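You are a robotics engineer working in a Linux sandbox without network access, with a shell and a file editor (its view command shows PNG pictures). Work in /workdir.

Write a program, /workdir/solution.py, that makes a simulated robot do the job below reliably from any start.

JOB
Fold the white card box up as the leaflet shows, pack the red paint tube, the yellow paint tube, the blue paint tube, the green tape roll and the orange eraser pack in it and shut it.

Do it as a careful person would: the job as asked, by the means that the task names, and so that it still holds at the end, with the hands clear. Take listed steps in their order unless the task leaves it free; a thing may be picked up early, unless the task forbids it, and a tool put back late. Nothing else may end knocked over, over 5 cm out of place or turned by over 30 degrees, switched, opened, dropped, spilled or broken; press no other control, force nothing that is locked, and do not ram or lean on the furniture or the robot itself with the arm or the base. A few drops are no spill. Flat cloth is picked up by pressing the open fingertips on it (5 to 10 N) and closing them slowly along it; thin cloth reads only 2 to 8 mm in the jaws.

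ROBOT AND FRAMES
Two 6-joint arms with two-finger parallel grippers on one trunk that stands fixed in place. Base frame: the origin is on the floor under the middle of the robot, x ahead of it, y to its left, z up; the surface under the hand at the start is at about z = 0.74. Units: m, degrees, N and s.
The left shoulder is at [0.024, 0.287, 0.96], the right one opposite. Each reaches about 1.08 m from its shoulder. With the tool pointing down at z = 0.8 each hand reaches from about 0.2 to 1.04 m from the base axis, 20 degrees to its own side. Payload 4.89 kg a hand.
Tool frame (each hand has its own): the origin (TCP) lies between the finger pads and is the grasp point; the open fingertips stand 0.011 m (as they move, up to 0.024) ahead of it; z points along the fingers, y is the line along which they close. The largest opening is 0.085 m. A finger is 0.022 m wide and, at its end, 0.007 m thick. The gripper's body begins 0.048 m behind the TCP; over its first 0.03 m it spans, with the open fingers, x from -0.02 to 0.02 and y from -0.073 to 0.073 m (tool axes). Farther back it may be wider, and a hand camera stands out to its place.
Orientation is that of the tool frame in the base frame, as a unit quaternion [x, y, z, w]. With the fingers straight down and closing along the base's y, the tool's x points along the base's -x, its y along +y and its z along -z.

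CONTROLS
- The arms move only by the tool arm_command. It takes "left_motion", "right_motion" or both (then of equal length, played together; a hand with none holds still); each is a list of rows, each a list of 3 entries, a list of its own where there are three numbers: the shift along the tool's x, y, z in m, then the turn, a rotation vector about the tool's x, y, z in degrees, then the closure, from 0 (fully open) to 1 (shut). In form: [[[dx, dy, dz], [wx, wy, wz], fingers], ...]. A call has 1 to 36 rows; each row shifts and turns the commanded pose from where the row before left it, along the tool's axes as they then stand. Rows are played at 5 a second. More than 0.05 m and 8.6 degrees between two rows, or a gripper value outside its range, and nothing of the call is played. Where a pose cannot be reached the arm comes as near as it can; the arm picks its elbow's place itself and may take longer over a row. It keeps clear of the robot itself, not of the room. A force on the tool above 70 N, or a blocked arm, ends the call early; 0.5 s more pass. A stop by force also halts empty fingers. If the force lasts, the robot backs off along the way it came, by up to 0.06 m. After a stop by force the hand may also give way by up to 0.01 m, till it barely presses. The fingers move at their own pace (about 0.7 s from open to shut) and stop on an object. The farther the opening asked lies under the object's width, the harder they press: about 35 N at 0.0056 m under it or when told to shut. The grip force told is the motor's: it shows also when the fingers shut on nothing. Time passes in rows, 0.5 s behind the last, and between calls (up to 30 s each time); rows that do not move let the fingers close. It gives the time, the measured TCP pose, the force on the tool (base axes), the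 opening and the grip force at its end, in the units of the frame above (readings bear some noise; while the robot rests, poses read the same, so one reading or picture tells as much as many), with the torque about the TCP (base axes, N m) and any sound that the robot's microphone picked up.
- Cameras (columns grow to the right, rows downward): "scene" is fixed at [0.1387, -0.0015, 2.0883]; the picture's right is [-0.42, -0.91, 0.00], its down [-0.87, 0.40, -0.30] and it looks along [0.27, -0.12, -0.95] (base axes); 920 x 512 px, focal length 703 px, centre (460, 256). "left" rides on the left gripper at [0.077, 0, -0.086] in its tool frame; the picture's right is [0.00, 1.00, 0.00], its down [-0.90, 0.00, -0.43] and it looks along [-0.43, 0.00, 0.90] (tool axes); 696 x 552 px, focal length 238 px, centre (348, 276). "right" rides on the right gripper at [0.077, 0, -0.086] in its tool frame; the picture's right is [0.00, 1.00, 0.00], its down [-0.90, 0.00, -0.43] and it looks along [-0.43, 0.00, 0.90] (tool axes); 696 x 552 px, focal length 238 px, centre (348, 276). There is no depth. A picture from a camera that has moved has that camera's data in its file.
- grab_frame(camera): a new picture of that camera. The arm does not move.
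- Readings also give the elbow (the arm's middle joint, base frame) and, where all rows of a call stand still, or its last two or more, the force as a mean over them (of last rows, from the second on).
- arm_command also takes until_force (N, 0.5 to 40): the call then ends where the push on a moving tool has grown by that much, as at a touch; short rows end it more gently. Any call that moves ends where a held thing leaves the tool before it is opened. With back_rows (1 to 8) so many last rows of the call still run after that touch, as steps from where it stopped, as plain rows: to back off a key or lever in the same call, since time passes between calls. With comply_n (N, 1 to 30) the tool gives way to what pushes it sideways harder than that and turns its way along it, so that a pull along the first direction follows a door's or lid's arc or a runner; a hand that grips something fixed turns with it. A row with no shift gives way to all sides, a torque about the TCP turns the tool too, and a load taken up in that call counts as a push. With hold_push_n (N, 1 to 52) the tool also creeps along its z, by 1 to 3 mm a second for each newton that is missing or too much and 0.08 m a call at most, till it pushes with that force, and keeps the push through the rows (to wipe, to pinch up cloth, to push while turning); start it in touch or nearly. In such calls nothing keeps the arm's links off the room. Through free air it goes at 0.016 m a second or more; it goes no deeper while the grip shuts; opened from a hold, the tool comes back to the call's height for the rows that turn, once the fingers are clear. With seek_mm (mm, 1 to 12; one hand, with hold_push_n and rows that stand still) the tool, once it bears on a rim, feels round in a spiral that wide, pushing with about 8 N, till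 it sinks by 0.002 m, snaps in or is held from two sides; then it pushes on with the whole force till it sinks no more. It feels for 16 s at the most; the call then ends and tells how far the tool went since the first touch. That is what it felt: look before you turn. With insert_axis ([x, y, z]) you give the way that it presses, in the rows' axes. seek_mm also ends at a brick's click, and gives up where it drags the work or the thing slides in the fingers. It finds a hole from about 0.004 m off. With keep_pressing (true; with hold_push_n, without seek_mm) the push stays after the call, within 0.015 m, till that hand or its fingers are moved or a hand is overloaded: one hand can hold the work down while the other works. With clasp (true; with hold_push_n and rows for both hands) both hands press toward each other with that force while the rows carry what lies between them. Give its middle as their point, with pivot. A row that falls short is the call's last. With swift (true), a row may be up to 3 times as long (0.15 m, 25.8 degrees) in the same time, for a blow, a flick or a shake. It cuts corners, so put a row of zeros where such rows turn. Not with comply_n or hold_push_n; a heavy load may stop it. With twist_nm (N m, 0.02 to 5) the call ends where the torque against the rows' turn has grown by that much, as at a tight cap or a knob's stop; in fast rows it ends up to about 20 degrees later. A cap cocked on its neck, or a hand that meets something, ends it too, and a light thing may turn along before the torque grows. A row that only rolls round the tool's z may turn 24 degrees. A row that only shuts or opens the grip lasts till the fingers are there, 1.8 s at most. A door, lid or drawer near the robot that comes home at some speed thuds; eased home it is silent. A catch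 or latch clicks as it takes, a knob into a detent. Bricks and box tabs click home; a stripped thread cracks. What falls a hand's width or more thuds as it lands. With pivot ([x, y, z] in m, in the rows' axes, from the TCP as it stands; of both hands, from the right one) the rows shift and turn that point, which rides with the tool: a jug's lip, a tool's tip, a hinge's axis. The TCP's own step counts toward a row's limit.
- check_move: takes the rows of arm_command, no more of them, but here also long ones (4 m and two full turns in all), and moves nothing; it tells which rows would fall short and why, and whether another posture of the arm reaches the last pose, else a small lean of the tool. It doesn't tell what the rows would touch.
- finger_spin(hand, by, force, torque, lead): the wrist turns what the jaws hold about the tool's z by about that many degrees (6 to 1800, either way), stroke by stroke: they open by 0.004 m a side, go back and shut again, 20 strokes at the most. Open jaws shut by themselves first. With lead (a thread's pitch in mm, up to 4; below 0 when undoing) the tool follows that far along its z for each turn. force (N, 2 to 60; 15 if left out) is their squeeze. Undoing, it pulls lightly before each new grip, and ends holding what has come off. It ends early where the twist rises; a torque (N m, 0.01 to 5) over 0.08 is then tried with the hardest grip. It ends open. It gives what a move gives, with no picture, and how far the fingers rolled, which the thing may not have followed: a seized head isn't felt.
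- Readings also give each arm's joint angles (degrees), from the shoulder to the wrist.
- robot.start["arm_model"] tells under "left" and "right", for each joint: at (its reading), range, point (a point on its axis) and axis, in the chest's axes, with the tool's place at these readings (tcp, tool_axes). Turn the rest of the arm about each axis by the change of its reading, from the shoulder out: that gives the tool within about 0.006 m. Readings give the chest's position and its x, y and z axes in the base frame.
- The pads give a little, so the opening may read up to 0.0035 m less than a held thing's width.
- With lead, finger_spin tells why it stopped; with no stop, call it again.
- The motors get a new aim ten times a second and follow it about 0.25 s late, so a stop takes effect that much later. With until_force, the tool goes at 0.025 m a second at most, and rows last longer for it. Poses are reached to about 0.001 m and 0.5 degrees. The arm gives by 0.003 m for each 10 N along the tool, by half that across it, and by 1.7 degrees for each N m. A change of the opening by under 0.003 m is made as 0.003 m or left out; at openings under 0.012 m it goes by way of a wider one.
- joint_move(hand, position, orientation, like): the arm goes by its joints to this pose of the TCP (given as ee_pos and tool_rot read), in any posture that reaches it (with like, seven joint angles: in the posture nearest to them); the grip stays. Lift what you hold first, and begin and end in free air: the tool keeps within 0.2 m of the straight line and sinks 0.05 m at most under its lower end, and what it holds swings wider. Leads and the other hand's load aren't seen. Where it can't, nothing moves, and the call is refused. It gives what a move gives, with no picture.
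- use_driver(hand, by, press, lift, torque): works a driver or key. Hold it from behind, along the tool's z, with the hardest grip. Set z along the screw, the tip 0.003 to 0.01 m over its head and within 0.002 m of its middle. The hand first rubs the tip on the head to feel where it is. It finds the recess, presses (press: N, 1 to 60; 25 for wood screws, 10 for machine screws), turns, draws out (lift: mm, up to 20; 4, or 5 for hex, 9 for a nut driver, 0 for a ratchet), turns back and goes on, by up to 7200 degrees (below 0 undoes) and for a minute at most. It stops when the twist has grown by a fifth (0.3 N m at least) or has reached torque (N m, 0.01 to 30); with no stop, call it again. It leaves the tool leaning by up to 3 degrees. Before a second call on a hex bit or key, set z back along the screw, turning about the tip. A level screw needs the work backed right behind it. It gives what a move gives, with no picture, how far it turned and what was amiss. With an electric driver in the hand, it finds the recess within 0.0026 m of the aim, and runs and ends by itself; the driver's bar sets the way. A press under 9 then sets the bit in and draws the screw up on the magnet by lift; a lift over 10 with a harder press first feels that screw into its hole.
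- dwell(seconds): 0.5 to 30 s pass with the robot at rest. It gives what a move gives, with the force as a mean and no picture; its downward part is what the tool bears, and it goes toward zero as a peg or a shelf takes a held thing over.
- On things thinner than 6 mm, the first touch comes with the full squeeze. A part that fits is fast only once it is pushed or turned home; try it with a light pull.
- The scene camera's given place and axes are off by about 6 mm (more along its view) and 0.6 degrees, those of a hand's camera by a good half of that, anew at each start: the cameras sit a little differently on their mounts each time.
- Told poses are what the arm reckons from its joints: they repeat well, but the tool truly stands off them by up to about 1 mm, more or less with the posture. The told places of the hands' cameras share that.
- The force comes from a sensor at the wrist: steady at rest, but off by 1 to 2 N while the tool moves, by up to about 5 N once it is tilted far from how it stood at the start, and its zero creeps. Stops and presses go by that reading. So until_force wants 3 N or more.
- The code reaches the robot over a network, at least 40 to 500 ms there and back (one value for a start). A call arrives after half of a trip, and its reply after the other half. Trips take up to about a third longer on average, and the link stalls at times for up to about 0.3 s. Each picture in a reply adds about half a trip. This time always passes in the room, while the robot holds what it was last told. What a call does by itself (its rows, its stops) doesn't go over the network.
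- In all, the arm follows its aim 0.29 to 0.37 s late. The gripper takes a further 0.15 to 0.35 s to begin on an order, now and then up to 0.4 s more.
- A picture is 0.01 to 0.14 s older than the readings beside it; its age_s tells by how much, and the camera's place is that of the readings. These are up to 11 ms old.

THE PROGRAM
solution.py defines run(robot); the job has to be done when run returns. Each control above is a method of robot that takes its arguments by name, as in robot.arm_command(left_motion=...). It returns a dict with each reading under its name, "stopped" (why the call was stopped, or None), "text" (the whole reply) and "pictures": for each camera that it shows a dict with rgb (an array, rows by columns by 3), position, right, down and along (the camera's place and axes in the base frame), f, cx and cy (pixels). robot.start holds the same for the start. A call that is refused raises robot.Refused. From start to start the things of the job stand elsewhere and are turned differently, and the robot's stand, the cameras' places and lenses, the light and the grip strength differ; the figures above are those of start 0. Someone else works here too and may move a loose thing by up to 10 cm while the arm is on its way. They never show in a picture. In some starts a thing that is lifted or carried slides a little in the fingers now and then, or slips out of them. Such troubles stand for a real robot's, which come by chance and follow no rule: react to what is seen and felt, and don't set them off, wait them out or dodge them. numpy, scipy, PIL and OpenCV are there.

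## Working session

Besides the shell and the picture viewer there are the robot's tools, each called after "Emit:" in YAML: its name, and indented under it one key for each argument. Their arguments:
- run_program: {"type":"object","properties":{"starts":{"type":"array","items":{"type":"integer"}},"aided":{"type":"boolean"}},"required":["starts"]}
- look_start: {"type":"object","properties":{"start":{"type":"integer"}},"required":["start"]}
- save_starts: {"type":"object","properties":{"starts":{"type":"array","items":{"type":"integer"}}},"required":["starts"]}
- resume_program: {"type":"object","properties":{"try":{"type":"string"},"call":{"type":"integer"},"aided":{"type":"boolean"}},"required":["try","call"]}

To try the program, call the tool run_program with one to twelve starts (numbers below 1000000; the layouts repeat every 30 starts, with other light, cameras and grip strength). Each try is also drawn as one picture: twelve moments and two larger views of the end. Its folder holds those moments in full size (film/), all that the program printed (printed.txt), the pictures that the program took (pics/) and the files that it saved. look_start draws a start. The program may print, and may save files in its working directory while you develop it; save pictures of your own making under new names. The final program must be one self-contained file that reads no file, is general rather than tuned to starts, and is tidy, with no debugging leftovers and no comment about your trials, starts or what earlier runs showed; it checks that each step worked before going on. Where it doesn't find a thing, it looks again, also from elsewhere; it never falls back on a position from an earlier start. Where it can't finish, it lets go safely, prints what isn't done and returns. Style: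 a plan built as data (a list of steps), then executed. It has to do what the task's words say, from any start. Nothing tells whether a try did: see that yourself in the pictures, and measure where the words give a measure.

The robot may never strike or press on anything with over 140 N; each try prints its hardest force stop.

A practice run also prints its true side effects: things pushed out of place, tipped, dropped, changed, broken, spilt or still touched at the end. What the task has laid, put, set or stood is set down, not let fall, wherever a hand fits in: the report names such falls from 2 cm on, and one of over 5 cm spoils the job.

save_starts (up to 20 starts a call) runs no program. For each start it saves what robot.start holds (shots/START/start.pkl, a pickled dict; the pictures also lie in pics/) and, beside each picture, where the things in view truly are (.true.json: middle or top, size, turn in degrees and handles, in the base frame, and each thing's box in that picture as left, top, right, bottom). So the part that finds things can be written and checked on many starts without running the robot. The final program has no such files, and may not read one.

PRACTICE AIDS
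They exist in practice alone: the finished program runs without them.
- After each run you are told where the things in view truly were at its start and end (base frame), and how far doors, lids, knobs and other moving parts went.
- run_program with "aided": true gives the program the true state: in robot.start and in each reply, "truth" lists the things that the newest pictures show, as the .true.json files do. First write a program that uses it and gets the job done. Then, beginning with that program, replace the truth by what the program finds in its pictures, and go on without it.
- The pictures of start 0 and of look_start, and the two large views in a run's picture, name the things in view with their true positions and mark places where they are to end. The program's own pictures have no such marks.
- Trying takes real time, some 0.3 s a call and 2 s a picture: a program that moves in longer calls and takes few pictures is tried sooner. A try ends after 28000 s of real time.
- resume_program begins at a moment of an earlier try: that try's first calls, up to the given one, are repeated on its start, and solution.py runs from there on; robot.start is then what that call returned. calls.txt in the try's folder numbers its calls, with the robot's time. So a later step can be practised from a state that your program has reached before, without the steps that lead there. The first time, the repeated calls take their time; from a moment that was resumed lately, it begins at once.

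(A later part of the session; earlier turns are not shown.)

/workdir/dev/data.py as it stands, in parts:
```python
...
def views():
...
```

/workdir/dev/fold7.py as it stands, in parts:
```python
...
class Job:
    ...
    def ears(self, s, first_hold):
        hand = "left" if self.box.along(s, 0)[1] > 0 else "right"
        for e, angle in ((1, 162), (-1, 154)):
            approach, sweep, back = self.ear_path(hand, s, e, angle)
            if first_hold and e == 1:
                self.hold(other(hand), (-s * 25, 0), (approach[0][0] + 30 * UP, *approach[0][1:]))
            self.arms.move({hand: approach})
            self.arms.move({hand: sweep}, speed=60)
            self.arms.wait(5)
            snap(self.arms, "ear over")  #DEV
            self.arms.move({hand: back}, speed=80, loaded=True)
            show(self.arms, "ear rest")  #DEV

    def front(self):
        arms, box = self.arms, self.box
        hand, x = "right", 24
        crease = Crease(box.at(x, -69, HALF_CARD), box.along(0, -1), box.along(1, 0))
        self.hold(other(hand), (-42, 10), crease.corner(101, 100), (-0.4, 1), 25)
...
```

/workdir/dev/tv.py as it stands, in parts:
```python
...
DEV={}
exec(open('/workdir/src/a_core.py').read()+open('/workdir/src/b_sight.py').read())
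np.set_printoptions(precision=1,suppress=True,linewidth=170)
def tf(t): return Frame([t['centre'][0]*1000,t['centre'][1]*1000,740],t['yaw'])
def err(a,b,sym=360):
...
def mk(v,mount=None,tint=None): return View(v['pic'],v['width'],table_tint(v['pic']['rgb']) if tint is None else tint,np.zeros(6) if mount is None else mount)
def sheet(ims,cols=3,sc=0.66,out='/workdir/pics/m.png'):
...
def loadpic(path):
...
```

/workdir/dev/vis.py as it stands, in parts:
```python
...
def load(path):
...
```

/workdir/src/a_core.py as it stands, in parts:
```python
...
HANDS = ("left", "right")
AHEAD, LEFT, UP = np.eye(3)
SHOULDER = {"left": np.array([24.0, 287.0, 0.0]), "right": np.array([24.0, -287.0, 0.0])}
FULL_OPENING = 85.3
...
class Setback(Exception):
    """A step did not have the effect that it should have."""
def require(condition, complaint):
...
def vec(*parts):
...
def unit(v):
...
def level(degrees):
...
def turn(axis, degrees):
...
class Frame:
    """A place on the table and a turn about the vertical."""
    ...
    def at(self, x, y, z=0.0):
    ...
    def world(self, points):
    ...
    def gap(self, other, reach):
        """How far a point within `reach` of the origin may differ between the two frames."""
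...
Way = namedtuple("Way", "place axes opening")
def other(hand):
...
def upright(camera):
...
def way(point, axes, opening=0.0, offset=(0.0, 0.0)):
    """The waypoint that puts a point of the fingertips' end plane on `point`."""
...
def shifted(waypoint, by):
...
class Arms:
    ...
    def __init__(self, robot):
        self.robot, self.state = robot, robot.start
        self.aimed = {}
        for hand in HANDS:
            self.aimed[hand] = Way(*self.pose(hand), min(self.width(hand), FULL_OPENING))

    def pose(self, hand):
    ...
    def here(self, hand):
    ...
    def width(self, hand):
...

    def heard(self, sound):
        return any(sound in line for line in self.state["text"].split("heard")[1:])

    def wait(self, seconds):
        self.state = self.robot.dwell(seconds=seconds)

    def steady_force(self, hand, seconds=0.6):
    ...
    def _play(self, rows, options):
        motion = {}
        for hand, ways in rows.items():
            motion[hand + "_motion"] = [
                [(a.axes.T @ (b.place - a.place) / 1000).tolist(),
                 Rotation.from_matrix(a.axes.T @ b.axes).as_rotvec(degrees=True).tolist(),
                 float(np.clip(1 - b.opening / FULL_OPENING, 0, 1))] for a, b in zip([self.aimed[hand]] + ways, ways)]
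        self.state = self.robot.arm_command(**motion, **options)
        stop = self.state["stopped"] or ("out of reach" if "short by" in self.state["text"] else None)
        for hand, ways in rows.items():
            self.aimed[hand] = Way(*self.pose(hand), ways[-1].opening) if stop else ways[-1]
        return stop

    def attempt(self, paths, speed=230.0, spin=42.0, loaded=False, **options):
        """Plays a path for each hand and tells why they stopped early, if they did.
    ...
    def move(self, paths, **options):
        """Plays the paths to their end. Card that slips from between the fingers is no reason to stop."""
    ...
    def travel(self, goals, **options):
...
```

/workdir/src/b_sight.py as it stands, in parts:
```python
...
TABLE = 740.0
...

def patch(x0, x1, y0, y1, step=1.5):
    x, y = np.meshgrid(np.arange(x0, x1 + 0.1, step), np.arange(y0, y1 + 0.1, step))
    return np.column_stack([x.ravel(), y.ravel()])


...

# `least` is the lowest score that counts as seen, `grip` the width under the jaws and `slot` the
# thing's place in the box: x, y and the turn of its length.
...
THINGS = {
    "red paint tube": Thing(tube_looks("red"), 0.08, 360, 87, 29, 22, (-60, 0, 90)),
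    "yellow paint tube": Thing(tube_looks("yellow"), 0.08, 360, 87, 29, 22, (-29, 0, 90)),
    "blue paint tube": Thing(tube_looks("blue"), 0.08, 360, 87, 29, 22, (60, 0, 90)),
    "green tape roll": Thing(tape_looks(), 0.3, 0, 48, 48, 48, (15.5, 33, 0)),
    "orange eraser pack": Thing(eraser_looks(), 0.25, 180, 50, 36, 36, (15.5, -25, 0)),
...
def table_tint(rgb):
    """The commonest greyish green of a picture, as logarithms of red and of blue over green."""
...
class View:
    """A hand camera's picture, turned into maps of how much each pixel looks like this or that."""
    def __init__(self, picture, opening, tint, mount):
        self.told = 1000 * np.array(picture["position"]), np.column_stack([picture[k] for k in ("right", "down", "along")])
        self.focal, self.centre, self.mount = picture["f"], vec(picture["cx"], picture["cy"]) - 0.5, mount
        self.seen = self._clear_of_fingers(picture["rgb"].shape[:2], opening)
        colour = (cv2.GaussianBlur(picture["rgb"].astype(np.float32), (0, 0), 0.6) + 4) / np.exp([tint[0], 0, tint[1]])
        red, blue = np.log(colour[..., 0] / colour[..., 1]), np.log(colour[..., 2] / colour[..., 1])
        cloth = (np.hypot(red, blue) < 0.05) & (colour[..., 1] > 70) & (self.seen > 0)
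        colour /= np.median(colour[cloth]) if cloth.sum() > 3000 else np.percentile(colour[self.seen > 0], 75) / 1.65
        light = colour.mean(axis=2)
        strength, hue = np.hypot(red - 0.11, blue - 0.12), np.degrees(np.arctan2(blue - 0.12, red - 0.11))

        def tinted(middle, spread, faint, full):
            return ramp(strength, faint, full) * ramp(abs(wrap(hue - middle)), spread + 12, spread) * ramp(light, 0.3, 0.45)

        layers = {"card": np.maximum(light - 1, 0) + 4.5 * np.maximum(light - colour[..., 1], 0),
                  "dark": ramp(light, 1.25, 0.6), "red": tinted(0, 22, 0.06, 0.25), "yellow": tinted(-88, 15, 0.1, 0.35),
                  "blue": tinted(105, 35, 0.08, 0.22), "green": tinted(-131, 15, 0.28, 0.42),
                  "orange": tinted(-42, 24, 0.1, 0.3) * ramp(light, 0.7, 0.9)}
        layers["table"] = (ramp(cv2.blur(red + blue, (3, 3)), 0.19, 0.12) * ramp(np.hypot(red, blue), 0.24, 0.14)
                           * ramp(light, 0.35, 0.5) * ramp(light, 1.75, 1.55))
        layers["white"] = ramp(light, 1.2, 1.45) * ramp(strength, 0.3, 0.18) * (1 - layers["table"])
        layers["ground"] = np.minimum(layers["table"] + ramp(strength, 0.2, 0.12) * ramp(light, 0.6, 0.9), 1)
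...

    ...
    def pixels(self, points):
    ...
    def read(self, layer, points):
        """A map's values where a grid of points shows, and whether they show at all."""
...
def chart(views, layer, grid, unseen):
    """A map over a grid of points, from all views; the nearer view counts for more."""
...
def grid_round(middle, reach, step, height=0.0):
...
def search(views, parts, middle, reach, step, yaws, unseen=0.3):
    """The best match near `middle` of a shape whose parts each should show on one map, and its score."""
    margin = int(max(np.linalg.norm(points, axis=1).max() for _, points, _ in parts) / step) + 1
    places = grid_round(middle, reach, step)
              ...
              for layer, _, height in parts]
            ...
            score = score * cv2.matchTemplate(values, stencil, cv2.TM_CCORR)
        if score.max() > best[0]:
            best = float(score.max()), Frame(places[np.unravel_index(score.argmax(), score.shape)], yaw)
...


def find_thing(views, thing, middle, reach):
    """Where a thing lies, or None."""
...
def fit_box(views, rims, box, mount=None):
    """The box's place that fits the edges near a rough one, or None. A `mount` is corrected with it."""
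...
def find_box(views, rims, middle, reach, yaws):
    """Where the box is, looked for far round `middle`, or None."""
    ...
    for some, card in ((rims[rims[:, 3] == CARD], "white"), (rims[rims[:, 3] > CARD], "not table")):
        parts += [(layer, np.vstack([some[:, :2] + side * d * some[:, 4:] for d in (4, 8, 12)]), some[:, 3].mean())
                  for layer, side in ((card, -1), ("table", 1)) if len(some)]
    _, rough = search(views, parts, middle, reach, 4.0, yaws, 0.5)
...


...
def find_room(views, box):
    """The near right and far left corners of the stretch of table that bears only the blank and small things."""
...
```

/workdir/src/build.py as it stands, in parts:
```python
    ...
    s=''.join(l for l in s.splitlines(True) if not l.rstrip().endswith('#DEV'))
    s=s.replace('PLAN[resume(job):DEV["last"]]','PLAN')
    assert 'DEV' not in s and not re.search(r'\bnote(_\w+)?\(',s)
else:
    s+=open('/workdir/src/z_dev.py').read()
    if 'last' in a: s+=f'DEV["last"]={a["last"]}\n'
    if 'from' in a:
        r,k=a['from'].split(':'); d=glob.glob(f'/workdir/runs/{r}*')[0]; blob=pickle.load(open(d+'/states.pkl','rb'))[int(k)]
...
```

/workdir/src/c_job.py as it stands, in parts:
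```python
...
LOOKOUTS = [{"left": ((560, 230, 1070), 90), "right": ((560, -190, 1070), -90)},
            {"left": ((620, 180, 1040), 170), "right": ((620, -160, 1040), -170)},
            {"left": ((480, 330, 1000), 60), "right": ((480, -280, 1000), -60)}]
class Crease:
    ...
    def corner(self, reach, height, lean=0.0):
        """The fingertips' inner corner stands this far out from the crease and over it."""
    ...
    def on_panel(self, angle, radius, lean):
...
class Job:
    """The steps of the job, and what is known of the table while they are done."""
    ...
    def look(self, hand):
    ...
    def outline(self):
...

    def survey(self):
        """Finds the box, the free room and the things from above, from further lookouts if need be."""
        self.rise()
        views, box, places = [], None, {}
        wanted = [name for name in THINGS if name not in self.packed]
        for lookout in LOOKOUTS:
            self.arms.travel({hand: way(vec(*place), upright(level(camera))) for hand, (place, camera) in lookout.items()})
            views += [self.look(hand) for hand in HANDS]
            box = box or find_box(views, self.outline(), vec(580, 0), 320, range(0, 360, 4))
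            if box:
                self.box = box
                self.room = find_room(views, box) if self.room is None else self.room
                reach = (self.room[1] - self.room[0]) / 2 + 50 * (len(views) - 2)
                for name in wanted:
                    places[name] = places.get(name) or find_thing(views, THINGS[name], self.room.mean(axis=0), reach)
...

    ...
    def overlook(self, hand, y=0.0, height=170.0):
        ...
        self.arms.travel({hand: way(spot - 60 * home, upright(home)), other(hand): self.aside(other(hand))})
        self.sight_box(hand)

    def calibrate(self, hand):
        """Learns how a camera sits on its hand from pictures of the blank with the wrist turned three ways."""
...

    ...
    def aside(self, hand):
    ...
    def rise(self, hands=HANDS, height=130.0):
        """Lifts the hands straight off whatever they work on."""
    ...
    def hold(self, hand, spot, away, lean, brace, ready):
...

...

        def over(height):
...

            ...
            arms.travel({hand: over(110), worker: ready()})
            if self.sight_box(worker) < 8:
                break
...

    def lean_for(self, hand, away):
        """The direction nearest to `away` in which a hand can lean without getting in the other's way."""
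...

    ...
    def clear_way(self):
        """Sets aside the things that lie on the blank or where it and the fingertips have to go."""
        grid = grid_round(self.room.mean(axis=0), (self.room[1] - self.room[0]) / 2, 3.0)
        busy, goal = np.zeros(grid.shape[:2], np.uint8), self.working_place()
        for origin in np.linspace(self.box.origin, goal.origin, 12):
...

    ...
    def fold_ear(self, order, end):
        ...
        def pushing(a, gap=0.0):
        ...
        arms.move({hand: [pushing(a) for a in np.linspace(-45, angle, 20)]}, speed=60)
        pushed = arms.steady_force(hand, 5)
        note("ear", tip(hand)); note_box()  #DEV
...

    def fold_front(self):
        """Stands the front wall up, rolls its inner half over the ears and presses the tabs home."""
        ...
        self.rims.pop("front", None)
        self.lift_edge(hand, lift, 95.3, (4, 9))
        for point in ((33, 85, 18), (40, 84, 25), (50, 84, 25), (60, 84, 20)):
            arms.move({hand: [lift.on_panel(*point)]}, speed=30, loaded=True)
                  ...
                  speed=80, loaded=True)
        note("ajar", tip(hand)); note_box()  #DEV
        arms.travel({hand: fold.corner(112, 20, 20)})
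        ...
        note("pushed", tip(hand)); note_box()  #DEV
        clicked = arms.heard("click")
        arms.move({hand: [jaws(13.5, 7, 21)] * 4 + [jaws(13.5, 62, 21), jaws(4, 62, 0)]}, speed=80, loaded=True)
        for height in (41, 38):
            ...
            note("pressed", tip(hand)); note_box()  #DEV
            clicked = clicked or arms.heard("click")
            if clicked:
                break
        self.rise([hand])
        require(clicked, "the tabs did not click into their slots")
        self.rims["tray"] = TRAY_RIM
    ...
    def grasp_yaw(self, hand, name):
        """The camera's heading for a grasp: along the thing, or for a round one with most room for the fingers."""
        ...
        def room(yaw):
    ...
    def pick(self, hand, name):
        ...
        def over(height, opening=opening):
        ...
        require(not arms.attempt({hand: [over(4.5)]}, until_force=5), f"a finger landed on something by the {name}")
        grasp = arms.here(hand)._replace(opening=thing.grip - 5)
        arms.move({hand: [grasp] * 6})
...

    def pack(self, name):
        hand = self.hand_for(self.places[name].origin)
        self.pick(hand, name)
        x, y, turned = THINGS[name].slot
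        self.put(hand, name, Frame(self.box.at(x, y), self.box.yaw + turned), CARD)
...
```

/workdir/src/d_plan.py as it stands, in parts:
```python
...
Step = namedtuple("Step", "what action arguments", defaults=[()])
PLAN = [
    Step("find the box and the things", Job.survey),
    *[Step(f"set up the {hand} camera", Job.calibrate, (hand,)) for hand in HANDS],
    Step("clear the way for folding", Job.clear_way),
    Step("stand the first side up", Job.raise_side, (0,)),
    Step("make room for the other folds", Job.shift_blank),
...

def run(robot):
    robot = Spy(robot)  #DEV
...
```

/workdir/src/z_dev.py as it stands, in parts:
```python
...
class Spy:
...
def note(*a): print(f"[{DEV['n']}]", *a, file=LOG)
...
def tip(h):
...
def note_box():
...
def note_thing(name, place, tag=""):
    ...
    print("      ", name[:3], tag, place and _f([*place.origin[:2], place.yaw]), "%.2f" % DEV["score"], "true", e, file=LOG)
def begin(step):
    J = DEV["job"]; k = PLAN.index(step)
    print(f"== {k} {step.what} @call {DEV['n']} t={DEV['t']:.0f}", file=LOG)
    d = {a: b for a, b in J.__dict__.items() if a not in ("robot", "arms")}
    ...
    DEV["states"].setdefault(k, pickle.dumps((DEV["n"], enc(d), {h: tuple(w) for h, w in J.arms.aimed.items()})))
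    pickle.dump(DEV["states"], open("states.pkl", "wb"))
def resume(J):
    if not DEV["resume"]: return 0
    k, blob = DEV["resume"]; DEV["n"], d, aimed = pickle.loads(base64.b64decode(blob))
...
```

View /workdir/pics/m.png

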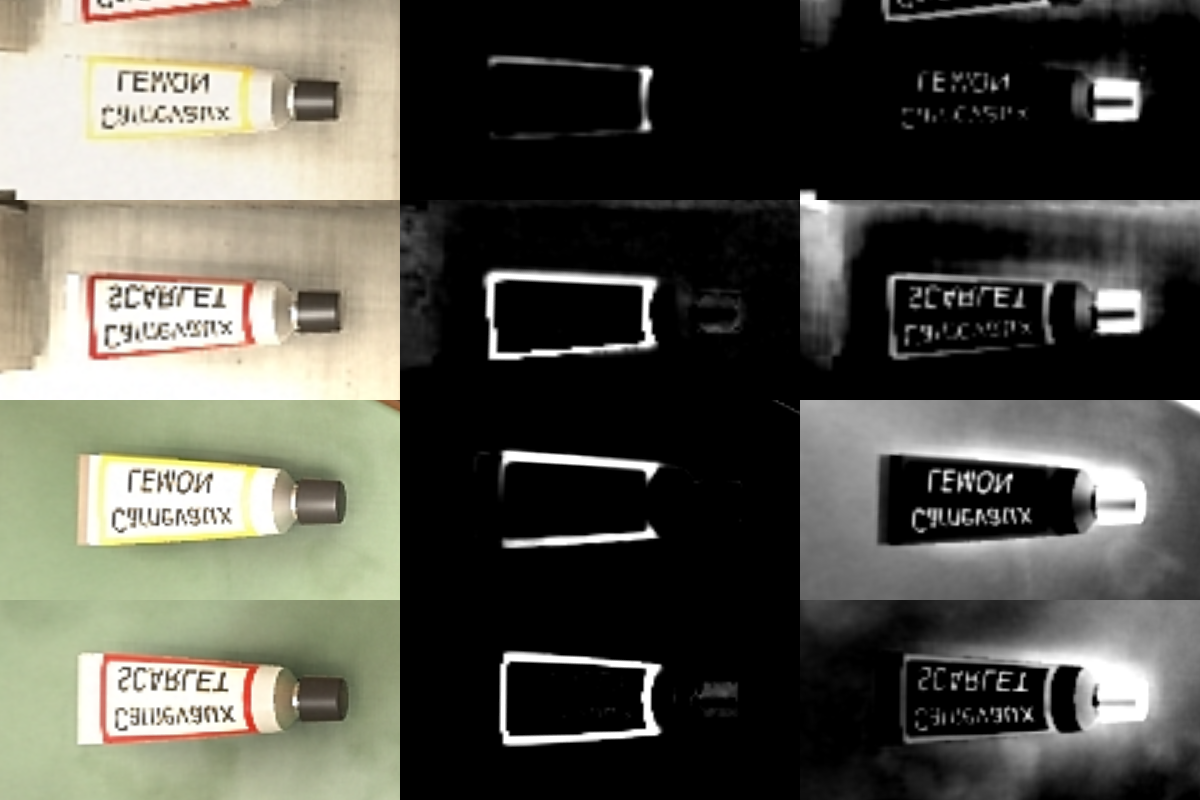

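```bash
cd /workdir && cat > /tmp/t12.py <<'E'
exec(open('/workdir/dev/tv.py').read())
import collections
C=collections.defaultdict(collections.Counter)
for s in range(30):
    for f in glob.glob(f'shots/{s}/pics/*scene.true.json'):
        T=json.load(open(f)); T=T if isinstance(T,list) else T.get('things',T)
        for t in T:
            if t['name'] in THINGS or t['name']=='white card box': C[t['name']][tuple(t['size'])]+=1
for k,v in C.items(): print(k,dict(v))
VV=list(views()); ims=[]
for s in (9,10,11,16,21,29):
    for name in ('red paint tube','blue paint tube'):
        c=[v for v in VV if v['start']==s and name in v['T']]
        def d(v):
            V=np.array(v['pic']['position'])*1000; return np.linalg.norm(V-tf(v['T'][name]).origin)
        v=min(c,key=d); V=mk(v); F=tf(v['T'][name])
        g=F.world(np.dstack([*np.meshgrid(np.arange(-60,60,.3),np.arange(-30,30,.3)),np.full((200,400),12)]))
        ims.append(cv2.remap(v['pic']['rgb'],V.pixels(g).astype(np.float32),None,cv2.INTER_LINEAR))
sheet(ims,4,0.75)
E
python3 /tmp/t12.py
```

```text
white card box {(0.193, 0.138, 0.003): 30}
red paint tube {(0.087, 0.029, 0.019): 30}
yellow paint tube {(0.087, 0.029, 0.019): 30}
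blue paint tube {(0.087, 0.029, 0.019): 30}
green tape roll {(0.048, 0.048, 0.018): 30}
orange eraser pack {(0.05, 0.036, 0.018): 30}
```

View /workdir/pics/m.png

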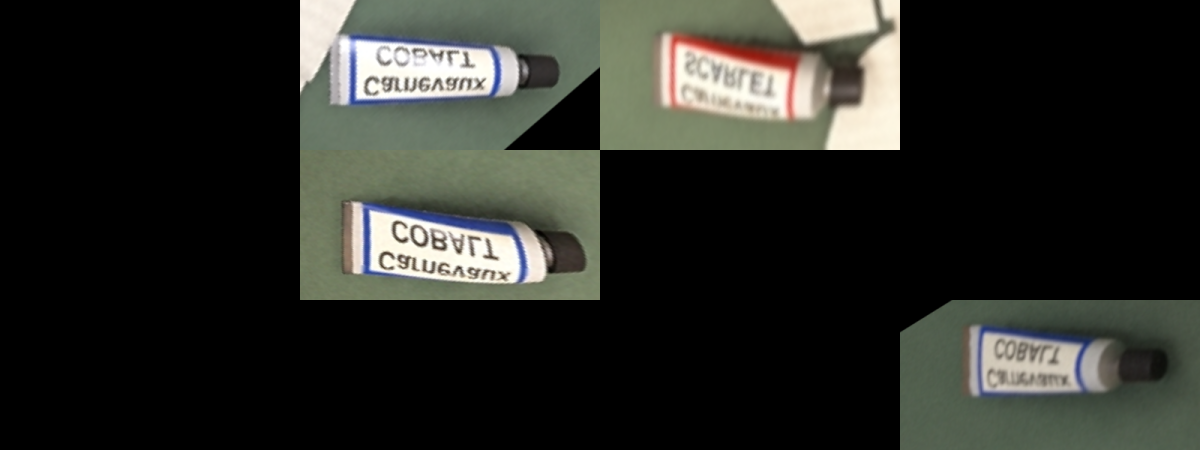

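```bash
cd /workdir && cat dev/data.py && cp src/b_sight.py /tmp/b_old.py && python3 - <<'E'
p='src/b_sight.py'; s=open(p).read()
old=s[s.index('def patch('):s.index('# `least` is')]
new='''def patch(x0, x1, y0, y1, height, step=1.5):
    x, y = np.meshgrid(np.arange(x0, x1 + 0.1, step), np.arange(y0, y1 + 0.1, step))
    return np.column_stack([x.ravel(), y.ravel(), np.full(x.size, height)])


def ring(inner, outer, height):
    points = patch(-outer, outer, -outer, outer, height)
    radius = np.linalg.norm(points[:, :2], axis=1)
    return points[(radius >= inner) & (radius <= outer)]


def tube_looks(colour):
    """A tube is a wedge that shows a black cap and a white label in a coloured frame."""
    flanks = [(x, side * (10.5 - 0.055 * x + d), 5 if x < -8 else 11)
              for x in range(-36, 21, 2) for side in (-1, 1) for d in (-1, 0, 1)]
    frame = np.vstack([flanks, patch(-37.5, -36, -12, 12, 5), patch(19.5, 21, -7.5, 7.5, 17)])
    label = np.vstack([patch(-30, -9, -5, 5, 11), patch(-7, 14, -5, 5, 17)])
    return [[(colour, frame), ("not " + colour, label), ("not table", label), ("dark", patch(33, 42, -4.5, 4.5, 11)),
             ("ground", patch(-40, 40, 20, 26, 4)), ("ground", patch(-40, 40, -26, -20, 4)),
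             ("ground", patch(-56, -50, -18, 18, 4))]]


def eraser_looks():
    """The pack is orange, or white with glare and then told by its size on the bare table."""
    top = patch(-24, 24, -17, 17, 18)
    sides = [patch(*limits, 18) for limits in ((-24, 24, 20, 32), (-24, 24, -32, -20), (27, 39, -17, 17), (-39, -27, -17, 17))]
    return [[("orange", top), ("ground", ring(38, 46, 4))] + [("not orange", side) for side in sides],
            [("pale", top), ("not green", top)] + [("table", side) for side in sides]]


def tape_looks():
    return [[("green", ring(15, 22, 18)), ("not green", np.vstack([ring(0, 10, 18), ring(26, 32, 18)]))]]


'''
s=s.replace(old,new)
old=s[s.index('    margin = int(max(np.linalg.norm(points, axis=1)'):s.index('        if score.max() > best[0]:')]
new='''    margin = int(max(np.linalg.norm(points[:, :2], axis=1).max() for _, points in parts) / step) + 1
    places = grid_round(middle, reach, step)
    wide = (np.array(places.shape[:2]) // 2 + margin) * step
    charts = {key: chart(views, key[0], grid_round(middle, wide, step, key[1]), unseen)
              for key in {(layer, height) for layer, points in parts for height in points[:, 2]}}

    def mean_over(layer, points):
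        total = 0.0
        for height in set(points[:, 2]):
            stencil = np.zeros((2 * margin + 1,) * 2, np.float32)
            np.add.at(stencil, tuple(np.round(points[points[:, 2] == height, :2] / step).astype(int).T + margin), 1)
            total = total + cv2.matchTemplate(charts[layer, height], stencil, cv2.TM_CCORR)
        return total / len(points)

    best = 0.0, None
    for yaw in yaws:
        score = np.prod([mean_over(layer, Frame(0 * UP, yaw).world(points)) for layer, points in parts], axis=0)
'''
s=s.replace(old,new)
s=s.replace('''        parts += [(layer, np.vstack([some[:, :2] + side * d * some[:, 4:] for d in (4, 8, 12)]), some[:, 3].mean())
''','''        parts += [(layer, np.vstack([np.c_[some[:, :2] + side * d * some[:, 4:], some[:, 3]] for d in (4, 8, 12)]))
''')
s=s.replace('tinted(-88, 15, 0.1, 0.35)','tinted(-88, 15, 0.06, 0.22)')
open(p,'w').write(s)
E
cat > /tmp/t13.py <<'E'
import sys
exec(open('/workdir/dev/tv.py').read().replace("/workdir/src/b_sight.py",sys.argv[1]))
VV=list(views()); R={}
for v in VV:
    V=None
    for name in list(THINGS)[:3]:
        if name not in v['T']: continue
        V=V or mk(v); F=tf(v['T'][name]); pts=F.world([(-60,-28,5),(-60,28,5),(50,-28,5),(50,28,5)])
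        if not V.read('table',pts[None])[1].all(): continue
        g=find_thing([V],THINGS[name]._replace(least=0.001),F.origin,20); sc=DEV['score']; e=err(g,F)
        find_thing([V],THINGS[name],F.origin+(0,-170,0),100)
        R.setdefault(name,[]).append((sc,*(e if e is not None else [99]*3),DEV['score']))
for k,r in R.items():
    r=np.array(r); print(k,len(r),'score',np.round(np.percentile(r[:,0],[0,10,50]),2).tolist(),'mean',np.round(r[:,1:4].mean(0),1).tolist(),'sd',np.round(r[:,1:4].std(0),1).tolist(),'false %.3f'%r[:,4].max())
m=np.array([0.15, 0.2, -0.64, -1.36, 2.57, -2.0]); tint=table_tint(loadpic(glob.glob('runs/043*/pics/002_left.png')[0])['rgb'])
for n,name,tr,w in (('181','yellow paint tube',(552,12,177),29),('181','red paint tube',(556,50,177),29),('164','red paint tube',(555,44,177),29),('170','yellow paint tube',(399,303,-117),49),('152','red paint tube',(536,268,150),49),('149','red paint tube',(536,268,150),49)):
    p=loadpic(glob.glob(f'runs/046*/pics/{n}_left.png')[0]); v=View(p,w,tint,m); F=Frame([*tr[:2],740],tr[2])
    g=find_thing([v],THINGS[name]._replace(least=0.001),F.origin,40); print(n,name[:3],'%.2f'%DEV['score'],err(g,F))
E
(python3 /tmp/t13.py /tmp/b_old.py > /tmp/o1 &) ; python3 /tmp/t13.py /workdir/src/b_sight.py; sleep 1; echo OLD; cat /tmp/o1
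```

```text
import pickle,glob,json,numpy as np
def truth_of(s):
    T={}
    for c in ('scene','left','right'):
        for t in json.load(open(f'/workdir/shots/{s%30}/pics/000_{c}.true.json'))['things']: T[t['name']]=t
    return T
def starts():
    for s in range(30):
        st=pickle.load(open(f'/workdir/shots/{s}/start.pkl','rb'))
        for h in ('left','right'): yield dict(start=s,hand=h,tag='start',pic=st['pictures'][h],width=85.3,T=truth_of(s))
def views():
    for d in sorted(glob.glob('/workdir/runs/*/views.pkl')):
        s=int(d.split('start')[1].split('/')[0])
        for v in pickle.load(open(d,'rb')):
            T=truth_of(s); T.update({t['name']:t for t in v['truth'] or []}); v.update(start=s,T=T,run=d.split('/')[-2]); yield v
OLDTraceback (most recent call last):
  File "/tmp/t13.py", line 10, in <module>
    g=find_thing([V],THINGS[name]._replace(least=0.001),F.origin,20); sc=DEV['score']; e=err(g,F)
  File "<string>", line 446, in find_thing
  File "<string>", line 436, in search
  File "<string>", line 431, in mean_over
KeyError: ('red', np.float64(16.999999999999996))
```

```bash
cd /workdir && python3 - <<'E'
p='src/b_sight.py'; s=open(p).read()
old=s[s.index('    def mean_over('):s.index('        if score.max() > best[0]:')]
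new='''    def mean_over(layer, points, yaw):
        total, cells = 0.0, np.round(points @ turn(UP, yaw)[:2].T / step).astype(int) + margin
        for height in set(points[:, 2]):
            stencil = np.zeros((2 * margin + 1,) * 2, np.float32)
            np.add.at(stencil, tuple(cells[points[:, 2] == height].T), 1 / len(points))
            total = total + cv2.matchTemplate(charts[layer, height], stencil, cv2.TM_CCORR)
        return total

    best = 0.0, None
    for yaw in yaws:
        score = np.prod([mean_over(*part, yaw) for part in parts], axis=0)
'''
s=s.replace(old,new); open(p,'w').write(s)
E
time python3 /tmp/t13.py /workdir/src/b_sight.py; echo OLD; cat /tmp/o1
```

```text
red paint tube 15 score [0.35, 0.36, 0.48] mean [0.6, 1.7, -0.5] sd [1.7, 4.6, 3.3] false 0.028
yellow paint tube 16 score [0.35, 0.4, 0.46] mean [1.2, 1.0, -1.2] sd [4.1, 3.7, 2.4] false 0.051
blue paint tube 15 score [0.2, 0.32, 0.51] mean [1.2, -0.6, -0.2] sd [3.1, 3.1, 1.0] false 0.066
181 yel 0.18 [-5.  -0.3  1. ]
181 red 0.46 [0. 0. 1.]
164 red 0.30 [-1.  -0.1 -1. ]
170 yel 0.43 [ 2.2  0.  -1. ]
152 red 0.50 [ 2.7 -0.7  0. ]
149 red 0.47 [ 1.4 -0.4  0. ]
OLD
red paint tube 15 score [0.29, 0.31, 0.38] mean [1.1, 1.7, -2.1] sd [2.4, 4.9, 5.1] false 0.030
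yellow paint tube 16 score [0.18, 0.24, 0.33] mean [1.3, 1.5, -1.0] sd [4.0, 4.0, 4.2] false 0.035
blue paint tube 15 score [0.14, 0.26, 0.46] mean [3.2, -0.5, 0.9] sd [4.3, 3.4, 2.3] false 0.071
181 yel 0.06 [-8.  -0.4  3. ]
181 red 0.32 [ 2.   0.1 -1. ]
164 red 0.20 [ 1.1 -0.9 -1. ]
170 yel 0.26 [ 1.3 -0.4 -1. ]
152 red 0.33 [ 5.  -0.6  0. ]
149 red 0.34 [ 4.1 -1.1 -2. ]
real	0m23.597s
user	0m22.014s
sys	0m1.053s
```

```bash
cd /workdir && python3 - <<'E'
p='src/b_sight.py'; s=open(p).read()
s=s.replace("0.08, 360","0.1, 360"); open(p,'w').write(s)
p='src/c_job.py'; s=open(p).read()
old=s[s.index('        for point in ((33, 85, 18)'):s.index('        note("ajar"')]
new='''        arms.move({hand: [lift.on_panel(*point) for point in ((33, 86, 18), (40, 85, 25), (50, 84, 25), (62, 84, 20))]},
                  speed=30, loaded=True)
        note("lifted", tip(hand)); note_box()  #DEV
        arms.move({hand: [lift.on_panel(62, 84, 20)] * 8 + [lift.on_panel(40, 90, 20), lift.corner(112, 35, 10)]},
                  speed=80, loaded=True)
'''
s=s.replace(old,new).replace("95.3, (4, 9))","95.3, (4, 8))")
open(p,'w').write(s)
E
python3 src/build.py from=046:13
```

```text
resume 046_start8 call 132
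```

Emit:
resume_program:
  try: "046_start8"
  call: 132
  aided: true

```text
start 8: the program ran to its end; ended at 337 s after 38 calls; force stops 0; side effects: none; picture: runs/047_start8/film.png
truly, at the start (base frame, m): white card box middle [0.532, -0.016, 0.741], turned -93.0 degrees; red paint tube middle [0.536, 0.268, 0.75], turned 150.0 degrees; white card box inside top [0.533, -0.016, 0.743], turned -93.0 degrees; yellow paint tube middle [0.399, 0.303, 0.75], turned -117.0 degrees; blue paint tube middle [0.766, 0.25, 0.75], turned 175.0 degrees; green tape roll middle [0.626, -0.249, 0.749], turned -163.0 degrees; orange eraser pack middle [0.704, -0.205, 0.749], turned 163.0 degrees; brass post bar middle [0.642, 0.412, 0.778], turned -90.0 degrees; leather washer middle [0.585, 0.412, 0.758], turned 90.0 degrees; white card box right lid wing middle [0.707, -0.134, 0.741], turned to 0.0 degrees (shut 90.0, open 0.0); white card box right back ear middle [0.617, -0.14, 0.741], turned to 0.0 degrees (shut 90.0, open 0.0); leather washer middle [0.535, 0.412, 0.758], turned 90.0 degrees; fittings board middle [0.545, 0.412, 0.749], turned -90.0 degrees; white card box left back ear middle [0.629, 0.098, 0.741], turned to 0.0 degrees (shut 90.0, open 0.0); brass thumb nut middle [0.485, 0.412, 0.754], turned 90.0 degrees; white card box left side middle [0.538, 0.103, 0.741], turned to 0.0 degrees (shut 90.0, open 0.0)
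truly, at the end (base frame, m): white card box middle [0.545, -0.017, 0.741], turned -93.0 degrees; red paint tube middle [0.556, 0.05, 0.753], turned 176.0 degrees; white card box inside top [0.547, -0.017, 0.743], turned -93.0 degrees; yellow paint tube middle [0.55, 0.013, 0.753], turned 176.0 degrees; blue paint tube middle [0.547, -0.076, 0.753], turned 178.0 degrees; green tape roll middle [0.706, -0.293, 0.749], turned -162.0 degrees; orange eraser pack middle [0.704, -0.205, 0.749], turned 163.0 degrees; white card box right lid wing middle [0.72, -0.136, 0.742], turned to 0.0 degrees (shut 90.0, open 0.0); white card box right back ear middle [0.605, -0.092, 0.764], turned to 94.0 degrees (shut 90.0, open 0.0); white card box right side middle [0.54, -0.113, 0.764], turned to 90.4 degrees (shut 90.0, open 0.0); white card box back wall middle [0.637, -0.022, 0.741], turned to 0.0 degrees (shut 90.0, open 0.0); white card box lid middle [0.723, -0.027, 0.742], turned to -0.0 degrees (shut 90.0, open 0.0); brass thumb nut middle [0.435, 0.412, 0.754], turned 90.0 degrees; brass thumb nut middle [0.485, 0.412, 0.754], turned 90.0 degrees; white card box wall top middle [0.479, -0.014, 0.787], turned to 84.5 degrees (shut 90.0, open 0.0); white card box inner wall middle [0.483, -0.014, 0.765], turned to 94.6 degrees (shut 90.0, open 0.0)
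truly, parts that move: white card box right lid wing turns from 90 (shut) to 0 (open) degrees: 0 at the start, 0 to 0 on the way, 0 at the end; white card box right back ear turns from 90 (shut) to 0 (open) degrees: 0 at the start, 0 to 94 on the way, 94 at the end; white card box left back ear turns from 90 (shut) to 0 (open) degrees: 0 at the start, 0 to 94.6 on the way, 94.5 at the end; white card box left side turns from 90 (shut) to 0 (open) degrees: 0 at the start, 0 to 90.7 on the way, 90.7 at the end; white card box right front ear turns from 90 (shut) to 0 (open) degrees: 88.4 at the start, 88.4 to 97.2 on the way, 89.6 at the end; white card box left front ear turns from 90 (shut) to 0 (open) degrees: 89.8 at the start, 89.5 to 97.2 on the way, 89.6 at the end; white card box front wall turns from 90 (shut) to 0 (open) degrees: 0 at the start, 0 to 90.5 on the way, 89.4 at the end; white card box back wall turns from 90 (shut) to 0 (open) degrees: 0 at the start, 0 to 0 on the way, 0 at the end
pack the green tape roll failed: the green tape roll is not where it was
```

```bash
cd /workdir && cat runs/047*/log.txt | cut -c1-170 | sed 's/[lr][bf]e=[89]. //g; s/[lr]s=9. //g; s/fw=.. //; s/iw=9. //; s/ wt=8.//' | head -120
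```

```text
== 13 pack the yellow paint tube @call 132 t=279
       yel 120 (398.6 302.5 242.0) 0.51 true (-0.7 0.1 1.0) z0 tilt0
       yel 55 (398.6 301.5 244.0) 0.57 true (-1.5 -0.3 -1.0) z0 tilt0
[141] gripped l tip(-310.6 -163.1 2.3) e(0.0 0.0 0.2) F(-0.7 -0.2 1.5) w22.4 16.9
       yel  (398.6 301.5 244.0) 0.57 true (-1.5 -0.3 -2.0) z0 tilt0
[142] lifted l tip(-310.8 -163.6 66.5) e(-0.2 -0.5 -0.6) F(-0.9 0.2 -1.3) w22.4 None
       yel  (398.6 301.5 244.0) 0.57 true (-1.5 -0.3 -2.0) z64 tilt0
[143] carried l tip(-28.7 -0.4 72.1) e(0.3 -0.5 -1.1) F(-0.5 -0.3 -0.5) w22.4 None
       yel  (549.0 12.6 357.4) 0.57 true (1.0 -0.5 177.6) z69 tilt0
[144] down l tip(-29.3 -0.3 6.8) e(-0.1 -0.2 0.6) F(-0.8 -0.3 -0.2) w22.4 None
       yel  (549.0 12.6 357.4) 0.57 true (1.0 0.5 177.6) z4 tilt0
       yel put (552.0 12.6 176.0) 0.17 true (2.0 -0.3 0.0) z3 tilt0
== 14 pack the blue paint tube @call 148 t=304
       blu 120 (765.6 250.5 176.0) 0.46 true (-0.4 0.4 -1.0) z0 tilt0
       blu 55 (764.6 250.5 174.0) 0.46 true (-1.4 0.3 1.0) z0 tilt0
[157] gripped l tip(-276.5 204.0 1.8) e(0.0 0.0 0.2) F(-0.5 0.4 0.7) w22.7 17.4
       blu  (764.6 250.5 174.0) 0.46 true (-1.4 0.3 1.0) z0 tilt0
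[158] lifted l tip(-276.8 204.7 66.0) e(-0.3 0.7 -0.6) F(-0.5 0.3 -0.9) w22.4 None
       blu  (764.6 250.5 174.0) 0.46 true (-1.3 -0.7 1.0) z64 tilt0
[159] carried l tip(60.2 -0.6 72.5) e(0.2 -0.6 -0.7) F(-0.6 0.6 -0.7) w22.4 None
       blu  (545.0 -76.3 357.4) 0.46 true (1.1 -0.6 -178.4) z71 tilt0
[160] down l tip(59.8 0.1 6.5) e(-0.2 0.2 0.3) F(-0.6 0.1 -0.5) w22.4 None
       blu  (545.0 -76.3 357.4) 0.46 true (2.0 0.4 -178.4) z5 tilt0
       blu put (548.0 -76.3 178.0) 0.34 true (1.0 -0.3 0.0) z3 tilt0
== 15 pack the green tape roll @call 164 t=330
       gre 120 (624.6 -249.5 0.0) 0.96 true (1.4 0.5 0.0) z0 tilt0
       gre 55 None 0.29 true 
[170] FAILED the green tape roll is not where it was
```

```bash
cd /workdir && python3 - <<'E'
p='src/a_core.py'; s=open(p).read()
s=s.replace('''        self.robot, self.state = robot, robot.start
        self.aimed = {}
        for hand in HANDS:
            self.aimed[hand] = Way(*self.pose(hand), min(self.width(hand), FULL_OPENING))
''','''        self.robot, self.state, self.clicks = robot, robot.start, 0
        self.aimed = {hand: Way(*self.pose(hand), min(self.width(hand), FULL_OPENING)) for hand in HANDS}
''')
s=s.replace('''    def heard(self, sound):
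        return any(sound in line for line in self.state["text"].split("heard")[1:])

    def wait(self, seconds):
        self.state = self.robot.dwell(seconds=seconds)
''','''    def _take(self, reply):
        self.state = reply
        self.clicks += reply["text"].partition("heard")[2].partition("\\n")[0].count("click")

    def wait(self, seconds):
        self._take(self.robot.dwell(seconds=seconds))
''')
s=s.replace("self.state = self.robot.arm_command(**motion, **options)","self._take(self.robot.arm_command(**motion, **options))")
open(p,'w').write(s)

p='src/c_job.py'; s=open(p).read()
old=s[s.index('    def survey(self):'):s.index('    def calibrate(')]
new='''    def lookouts(self):
        """Yields the hands' pictures from more and more places over the table."""
        views = []
        for lookout in LOOKOUTS:
            self.rise()
            self.arms.travel({hand: way(vec(*place), upright(level(camera))) for hand, (place, camera) in lookout.items()})
            views += [self.look(hand) for hand in HANDS]
            yield views

    def find_blank(self):
        for views in self.lookouts():
            self.box = find_box(views, self.outline(), vec(580, 0), 320, range(0, 360, 4))
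            if self.box:
                self.room = find_room(views, self.box)
                note("room", self.room.ravel()); note_box()  #DEV
                return
        raise Setback("the blank is not found")

    def find_things(self, names):
        """Looks for things all over the table and in the box."""
        close = [self.overlook("left")] if "tray" in self.rims else []
        missing = list(names)
        for views in self.lookouts():
            reach = (self.room[1] - self.room[0]) / 2 + 50 * (len(views) - 2)
            for name in list(missing):
                place = find_thing(close + views, THINGS[name], self.room.mean(axis=0), reach)
                note_thing(name, place)  #DEV
                if place:
                    self.places[name] = place
                    missing.remove(name)
            if not missing:
                return
        raise Setback("not found: " + ", ".join(missing))

    def sight_box(self, view):
        """Takes the box's place anew from a picture, and tells by how much it had changed."""
        before = self.box
        box = fit_box([view], self.outline(), before) or find_box([view], self.outline(), before.origin, 130,
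                                                                  before.yaw + np.arange(-60, 61, 4))
        note("sight", DEV["fit"])  #DEV
        require(box, "the box is not where it was")
        self.box = box
        note_box()  #DEV
        return box.gap(before, 100)

    def overlook(self, hand):
        """One hand looks down on the box while the other one keeps out of the way."""
        self.rise()
        spot = self.box.at(0, 0, 170)
        home = unit(SHOULDER[hand] - spot * (1, 1, 0))
        self.arms.travel({hand: way(spot - 60 * home, upright(home)), other(hand): self.aside(other(hand))})
        view = self.look(hand)
        self.sight_box(view)
        return view

'''
s=s.replace(old,new)
s=s.replace("self.sight_box(worker)","self.sight_box(self.look(worker))").replace("self.sight_box(hand)","self.sight_box(self.look(hand))")
s=s.replace('''        """Sets aside the things that lie on the blank or where it and the fingertips have to go."""
''','''        """Sets aside the things that lie on the blank or where it and the fingertips have to go."""
        self.find_things(THINGS)
''')
# ears
old=s[s.index('        pushed = arms.steady_force(hand, 5)'):s.index('    def fold_front(')]
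new='''        arms.wait(5)
        note("ear", tip(hand)); note_box()  #DEV
        arms.move({hand: [pushing(a) for a in np.linspace(angle, 70, 7)[1:]] + [shifted(pushing(70), 48 * UP)]},
                  speed=80, loaded=True)
        table, seen = self.look(hand).read("table", self.box.world(patch(108, 124, 78, 100, 12) * (side, end, 1))[None])
        note("bare", seen.mean(), table[seen].mean()); note_box()  #DEV
        require(seen.any() and table[seen].mean() > 0.6, "the ear still sticks out")

'''
s=s.replace(old,new)
s=s.replace('''        clicked = arms.heard("click")
''','').replace('''            clicked = clicked or arms.heard("click")
            if clicked:
''','''            if arms.clicks >= 2:
''').replace('require(clicked, "the tabs','require(arms.clicks, "the tabs')
old=s[s.index('        self.rise()\n        heights = [120, 55]'):s.index('        grasp = arms.here(hand)._replace(opening=thing.grip - 5)')]
new='''        self.rise()
        for height in (120, 58):
            arms.travel({hand: over(height), other(hand): self.aside(other(hand))})
            seen = find_thing([self.look(hand)], thing, self.places[name].origin, height)
            note_thing(name, seen, height)  #DEV
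            require(seen, f"the {name} is not where it was")
            self.places[name] = seen
        yaw = self.grasp_yaw(hand, name)
        arms.move({hand: [over(56)]}, speed=120)
        if arms.attempt({hand: [over(4.5)]}, until_force=5):
            arms.move({hand: [shifted(arms.here(hand), 4 * UP)]})
'''
s=s.replace(old,new)
s=s.replace('''    def pack(self, name):
        hand =''','''    def pack(self, name):
        if name not in self.places:
            self.find_things([name])
        hand =''')
s=s.replace('''    def lean_for(self''','''    def let_go(self):
        """Sets down what a hand still holds, opens the fingers a little and lifts both hands clear."""
        arms = self.arms
        for hand in HANDS:
            if arms.width(hand) > 1 and arms.aimed[hand].opening < arms.width(hand) - 1:
                if hand == self.carrying:
                    arms.attempt({hand: [shifted(arms.here(hand), (TABLE + 2 - arms.tip(hand)[2]) * UP)]}, until_force=4)
                arms.attempt({hand: [arms.here(hand)._replace(opening=arms.width(hand) + 10)] * 5})
        self.carrying = None
        self.rise(height=170)

    def lean_for(self''')
open(p,'w').write(s)

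p='src/d_plan.py'; s=open(p).read()
s=s.replace('Step("find the box and the things", Job.survey)','Step("find the blank", Job.find_blank)')
old=s[s.index('def run(robot):'):]
new='''TRIES = 4


def carry_out(job, step):
    """Does a step, and after a setback lets go and does it again. Tells whether it is done."""
    for _ in range(TRIES):
        try:
            step.action(job, *step.arguments)
            return True
        except (Setback, job.robot.Refused) as setback:
            print(f"{step.what}: {setback}")
            note("FAILED", setback)  #DEV
            job.places.clear()
            job.let_go()
            if DEV.get("once"): return False  #DEV
    return False


def run(robot):
    robot = Spy(robot)  #DEV
    job = Job(robot)
    for number, step in enumerate(PLAN):
        if not begin(job, number, step): continue  #DEV
        if not carry_out(job, step):
            print("Not done:", "; ".join(step.what for step in PLAN[number:]))
            return
'''
s=s.replace(old,new); open(p,'w').write(s)

p='src/z_dev.py'; s=open(p).read()
s=s.replace('''def begin(step):
    J = DEV["job"]; k = PLAN.index(step)
''','''def begin(J, k, step):
    if k == 0: DEV["first"] = resume(J)
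    if k < DEV["first"] or DEV["last"] and k >= DEV["last"]: return False
''').replace('''    pickle.dump(DEV["states"], open("states.pkl", "wb"))
''','''    pickle.dump(DEV["states"], open("states.pkl", "wb"))
    return True
''')
open(p,'w').write(s)
p='src/build.py'; s=open(p).read()
s=s.replace("""    s=s.replace('PLAN[resume(job):DEV["last"]]','PLAN')\n""","").replace("    if 'from' in a:","    if 'once' in a: s+='DEV[\"once\"]=1\\n'\n    if 'from' in a:")
open(p,'w').write(s)
E
grep -n "def pack" -A16 src/c_job.py; python3 src/build.py from=047:15
```

```text
509:    def pack(self, name):
510-        if name not in self.places:
511-            self.find_things([name])
512-        hand = self.hand_for(self.places[name].origin)
513-        self.pick(hand, name)
514-        x, y, turned = THINGS[name].slot
515-        self.put(hand, name, Frame(self.box.at(x, y), self.box.yaw + turned), CARD)
516-        x, y, _ = self.box.local(self.places.pop(name).origin)
517-        require(abs(x) < 75 and abs(y) < 45, f"the {name} is not in the box")
518-        self.packed.append(name)
519-
520-    # ----- shutting
521-
522-    def crease_lid_flap(self, hinge, out, camera, length, angle, spot):
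523-        """Creases a wing or the tuck flap while the lid is held flat on the table."""
524-        side = np.sign(hinge[0])
525-        hand = "right" if side > 0 else "left"
resume 047_start8 call 164
```

```bash
cd /workdir && python3 - <<'E'
p='src/c_job.py'; s=open(p).read()
s=s.replace("            self.find_things([name])\n","            self.find_things(key for key in THINGS if key not in self.packed)\n")
open(p,'w').write(s)
E
cat > dev/lg.sh <<'E'
#!/bin/bash
# lg.sh RUN [from-step [to-step]]
f=$(ls /workdir/runs/$1*/log.txt | head -1)
awk -v a=${2:-0} -v b=${3:-99} '/^== /{k=$2} k>=a&&k<=b' $f | cut -c1-170 | if [ "${2:-0}" -ge 12 ]; then sed 's/[lr][bf]e=[89]. \?//g; s/[lr]s=9. \?//g; s/fw=.. //; s/iw=9. //; s/ wt=8.//'; else cat; fi
E
chmod +x dev/lg.sh; python3 src/build.py from=047:15
```

```text
resume 047_start8 call 164
```

Emit:
resume_program:
  try: "047_start8"
  call: 164
  aided: true

```text
start 8: the program ran to its end; ended at 608 s after 141 calls; force stops 0; side effects: none; picture: runs/048_start8/film.png
truly, at the start (base frame, m): white card box middle [0.532, -0.016, 0.741], turned -93.0 degrees; red paint tube middle [0.536, 0.268, 0.75], turned 150.0 degrees; white card box inside top [0.533, -0.016, 0.743], turned -93.0 degrees; yellow paint tube middle [0.399, 0.303, 0.75], turned -117.0 degrees; blue paint tube middle [0.766, 0.25, 0.75], turned 175.0 degrees; green tape roll middle [0.626, -0.249, 0.749], turned -163.0 degrees; orange eraser pack middle [0.704, -0.205, 0.749], turned 163.0 degrees; brass post bar middle [0.642, 0.412, 0.778], turned -90.0 degrees; leather washer middle [0.585, 0.412, 0.758], turned 90.0 degrees; white card box right lid wing middle [0.707, -0.134, 0.741], turned to 0.0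 degrees (shut 90.0, open 0.0); white card box right back ear middle [0.617, -0.14, 0.741], turned to 0.0 degrees (shut 90.0, open 0.0); leather washer middle [0.535, 0.412, 0.758], turned 90.0 degrees; fittings board middle [0.545, 0.412, 0.749], turned -90.0 degrees; white card box left back ear middle [0.629, 0.098, 0.741], turned to 0.0 degrees (shut 90.0, open 0.0); brass thumb nut middle [0.485, 0.412, 0.754], turned 90.0 degrees; white card box left side middle [0.538, 0.103, 0.741], turned to 0.0 degrees (shut 90.0, open 0.0)
truly, at the end (base frame, m): white card box middle [0.439, 0.003, 0.741], turned -90.0 degrees; red paint tube middle [0.447, 0.07, 0.753], turned 179.0 degrees; white card box inside top [0.441, 0.003, 0.743], turned -90.0 degrees; yellow paint tube middle [0.443, 0.033, 0.753], turned 179.0 degrees; blue paint tube middle [0.444, -0.056, 0.753], turned -179.0 degrees; green tape roll middle [0.476, -0.013, 0.752], turned -133.0 degrees; orange eraser pack middle [0.416, -0.012, 0.752], turned -89.0 degrees; white card box wall top middle [0.373, 0.003, 0.786], turned to 94.1 degrees (shut 90.0, open 0.0); white card box lid middle [0.446, 0.003, 0.785], turned to 93.7 degrees (shut 90.0, open 0.0); white card box lid flap middle [0.381, 0.003, 0.766], turned to 85.9 degrees (shut 90.0, open 0.0); white card box inner wall middle [0.377, 0.003, 0.764], turned to 85.0 degrees (shut 90.0, open 0.0); white card box front wall middle [0.37, 0.003, 0.764], turned to 89.4 degrees (shut 90.0, open 0.0); white card box back wall middle [0.509, 0.003, 0.764], turned to 87.4 degrees (shut 90.0, open 0.0); white card box left back ear middle [0.505, 0.073, 0.764], turned to 91.1 degrees (shut 90.0, open 0.0); white card box right lid wing middle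 [0.443, -0.087, 0.768], turned to 96.2 degrees (shut 90.0, open 0.0); white card box left lid wing middle [0.444, 0.093, 0.768], turned to 94.4 degrees (shut 90.0, open 0.0)
truly, parts that move: white card box right lid wing turns from 90 (shut) to 0 (open) degrees: 0 at the start, 0 to 162.9 on the way, 96.2 at the end; white card box right back ear turns from 90 (shut) to 0 (open) degrees: 0 at the start, 0 to 94 on the way, 90.8 at the end; white card box left back ear turns from 90 (shut) to 0 (open) degrees: 0 at the start, 0 to 94.5 on the way, 91.1 at the end; white card box left side turns from 90 (shut) to 0 (open) degrees: 0 at the start, 0 to 90.7 on the way, 90.7 at the end; white card box wall top turns from 90 (shut) to 0 (open) degrees: 84.5 at the start, 84.3 to 94.1 on the way, 94.1 at the end; white card box inner wall turns from 90 (shut) to 0 (open) degrees: 94.6 at the start, 85 to 96 on the way, 85 at the end; white card box front wall turns from 90 (shut) to 0 (open) degrees: 89.4 at the start, 89.4 to 90.6 on the way, 89.4 at the end; white card box back wall turns from 90 (shut) to 0 (open) degrees: 0 at the start, 0 to 89.6 on the way, 87.4 at the end
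pack the green tape roll: the green tape roll is not where it was
```

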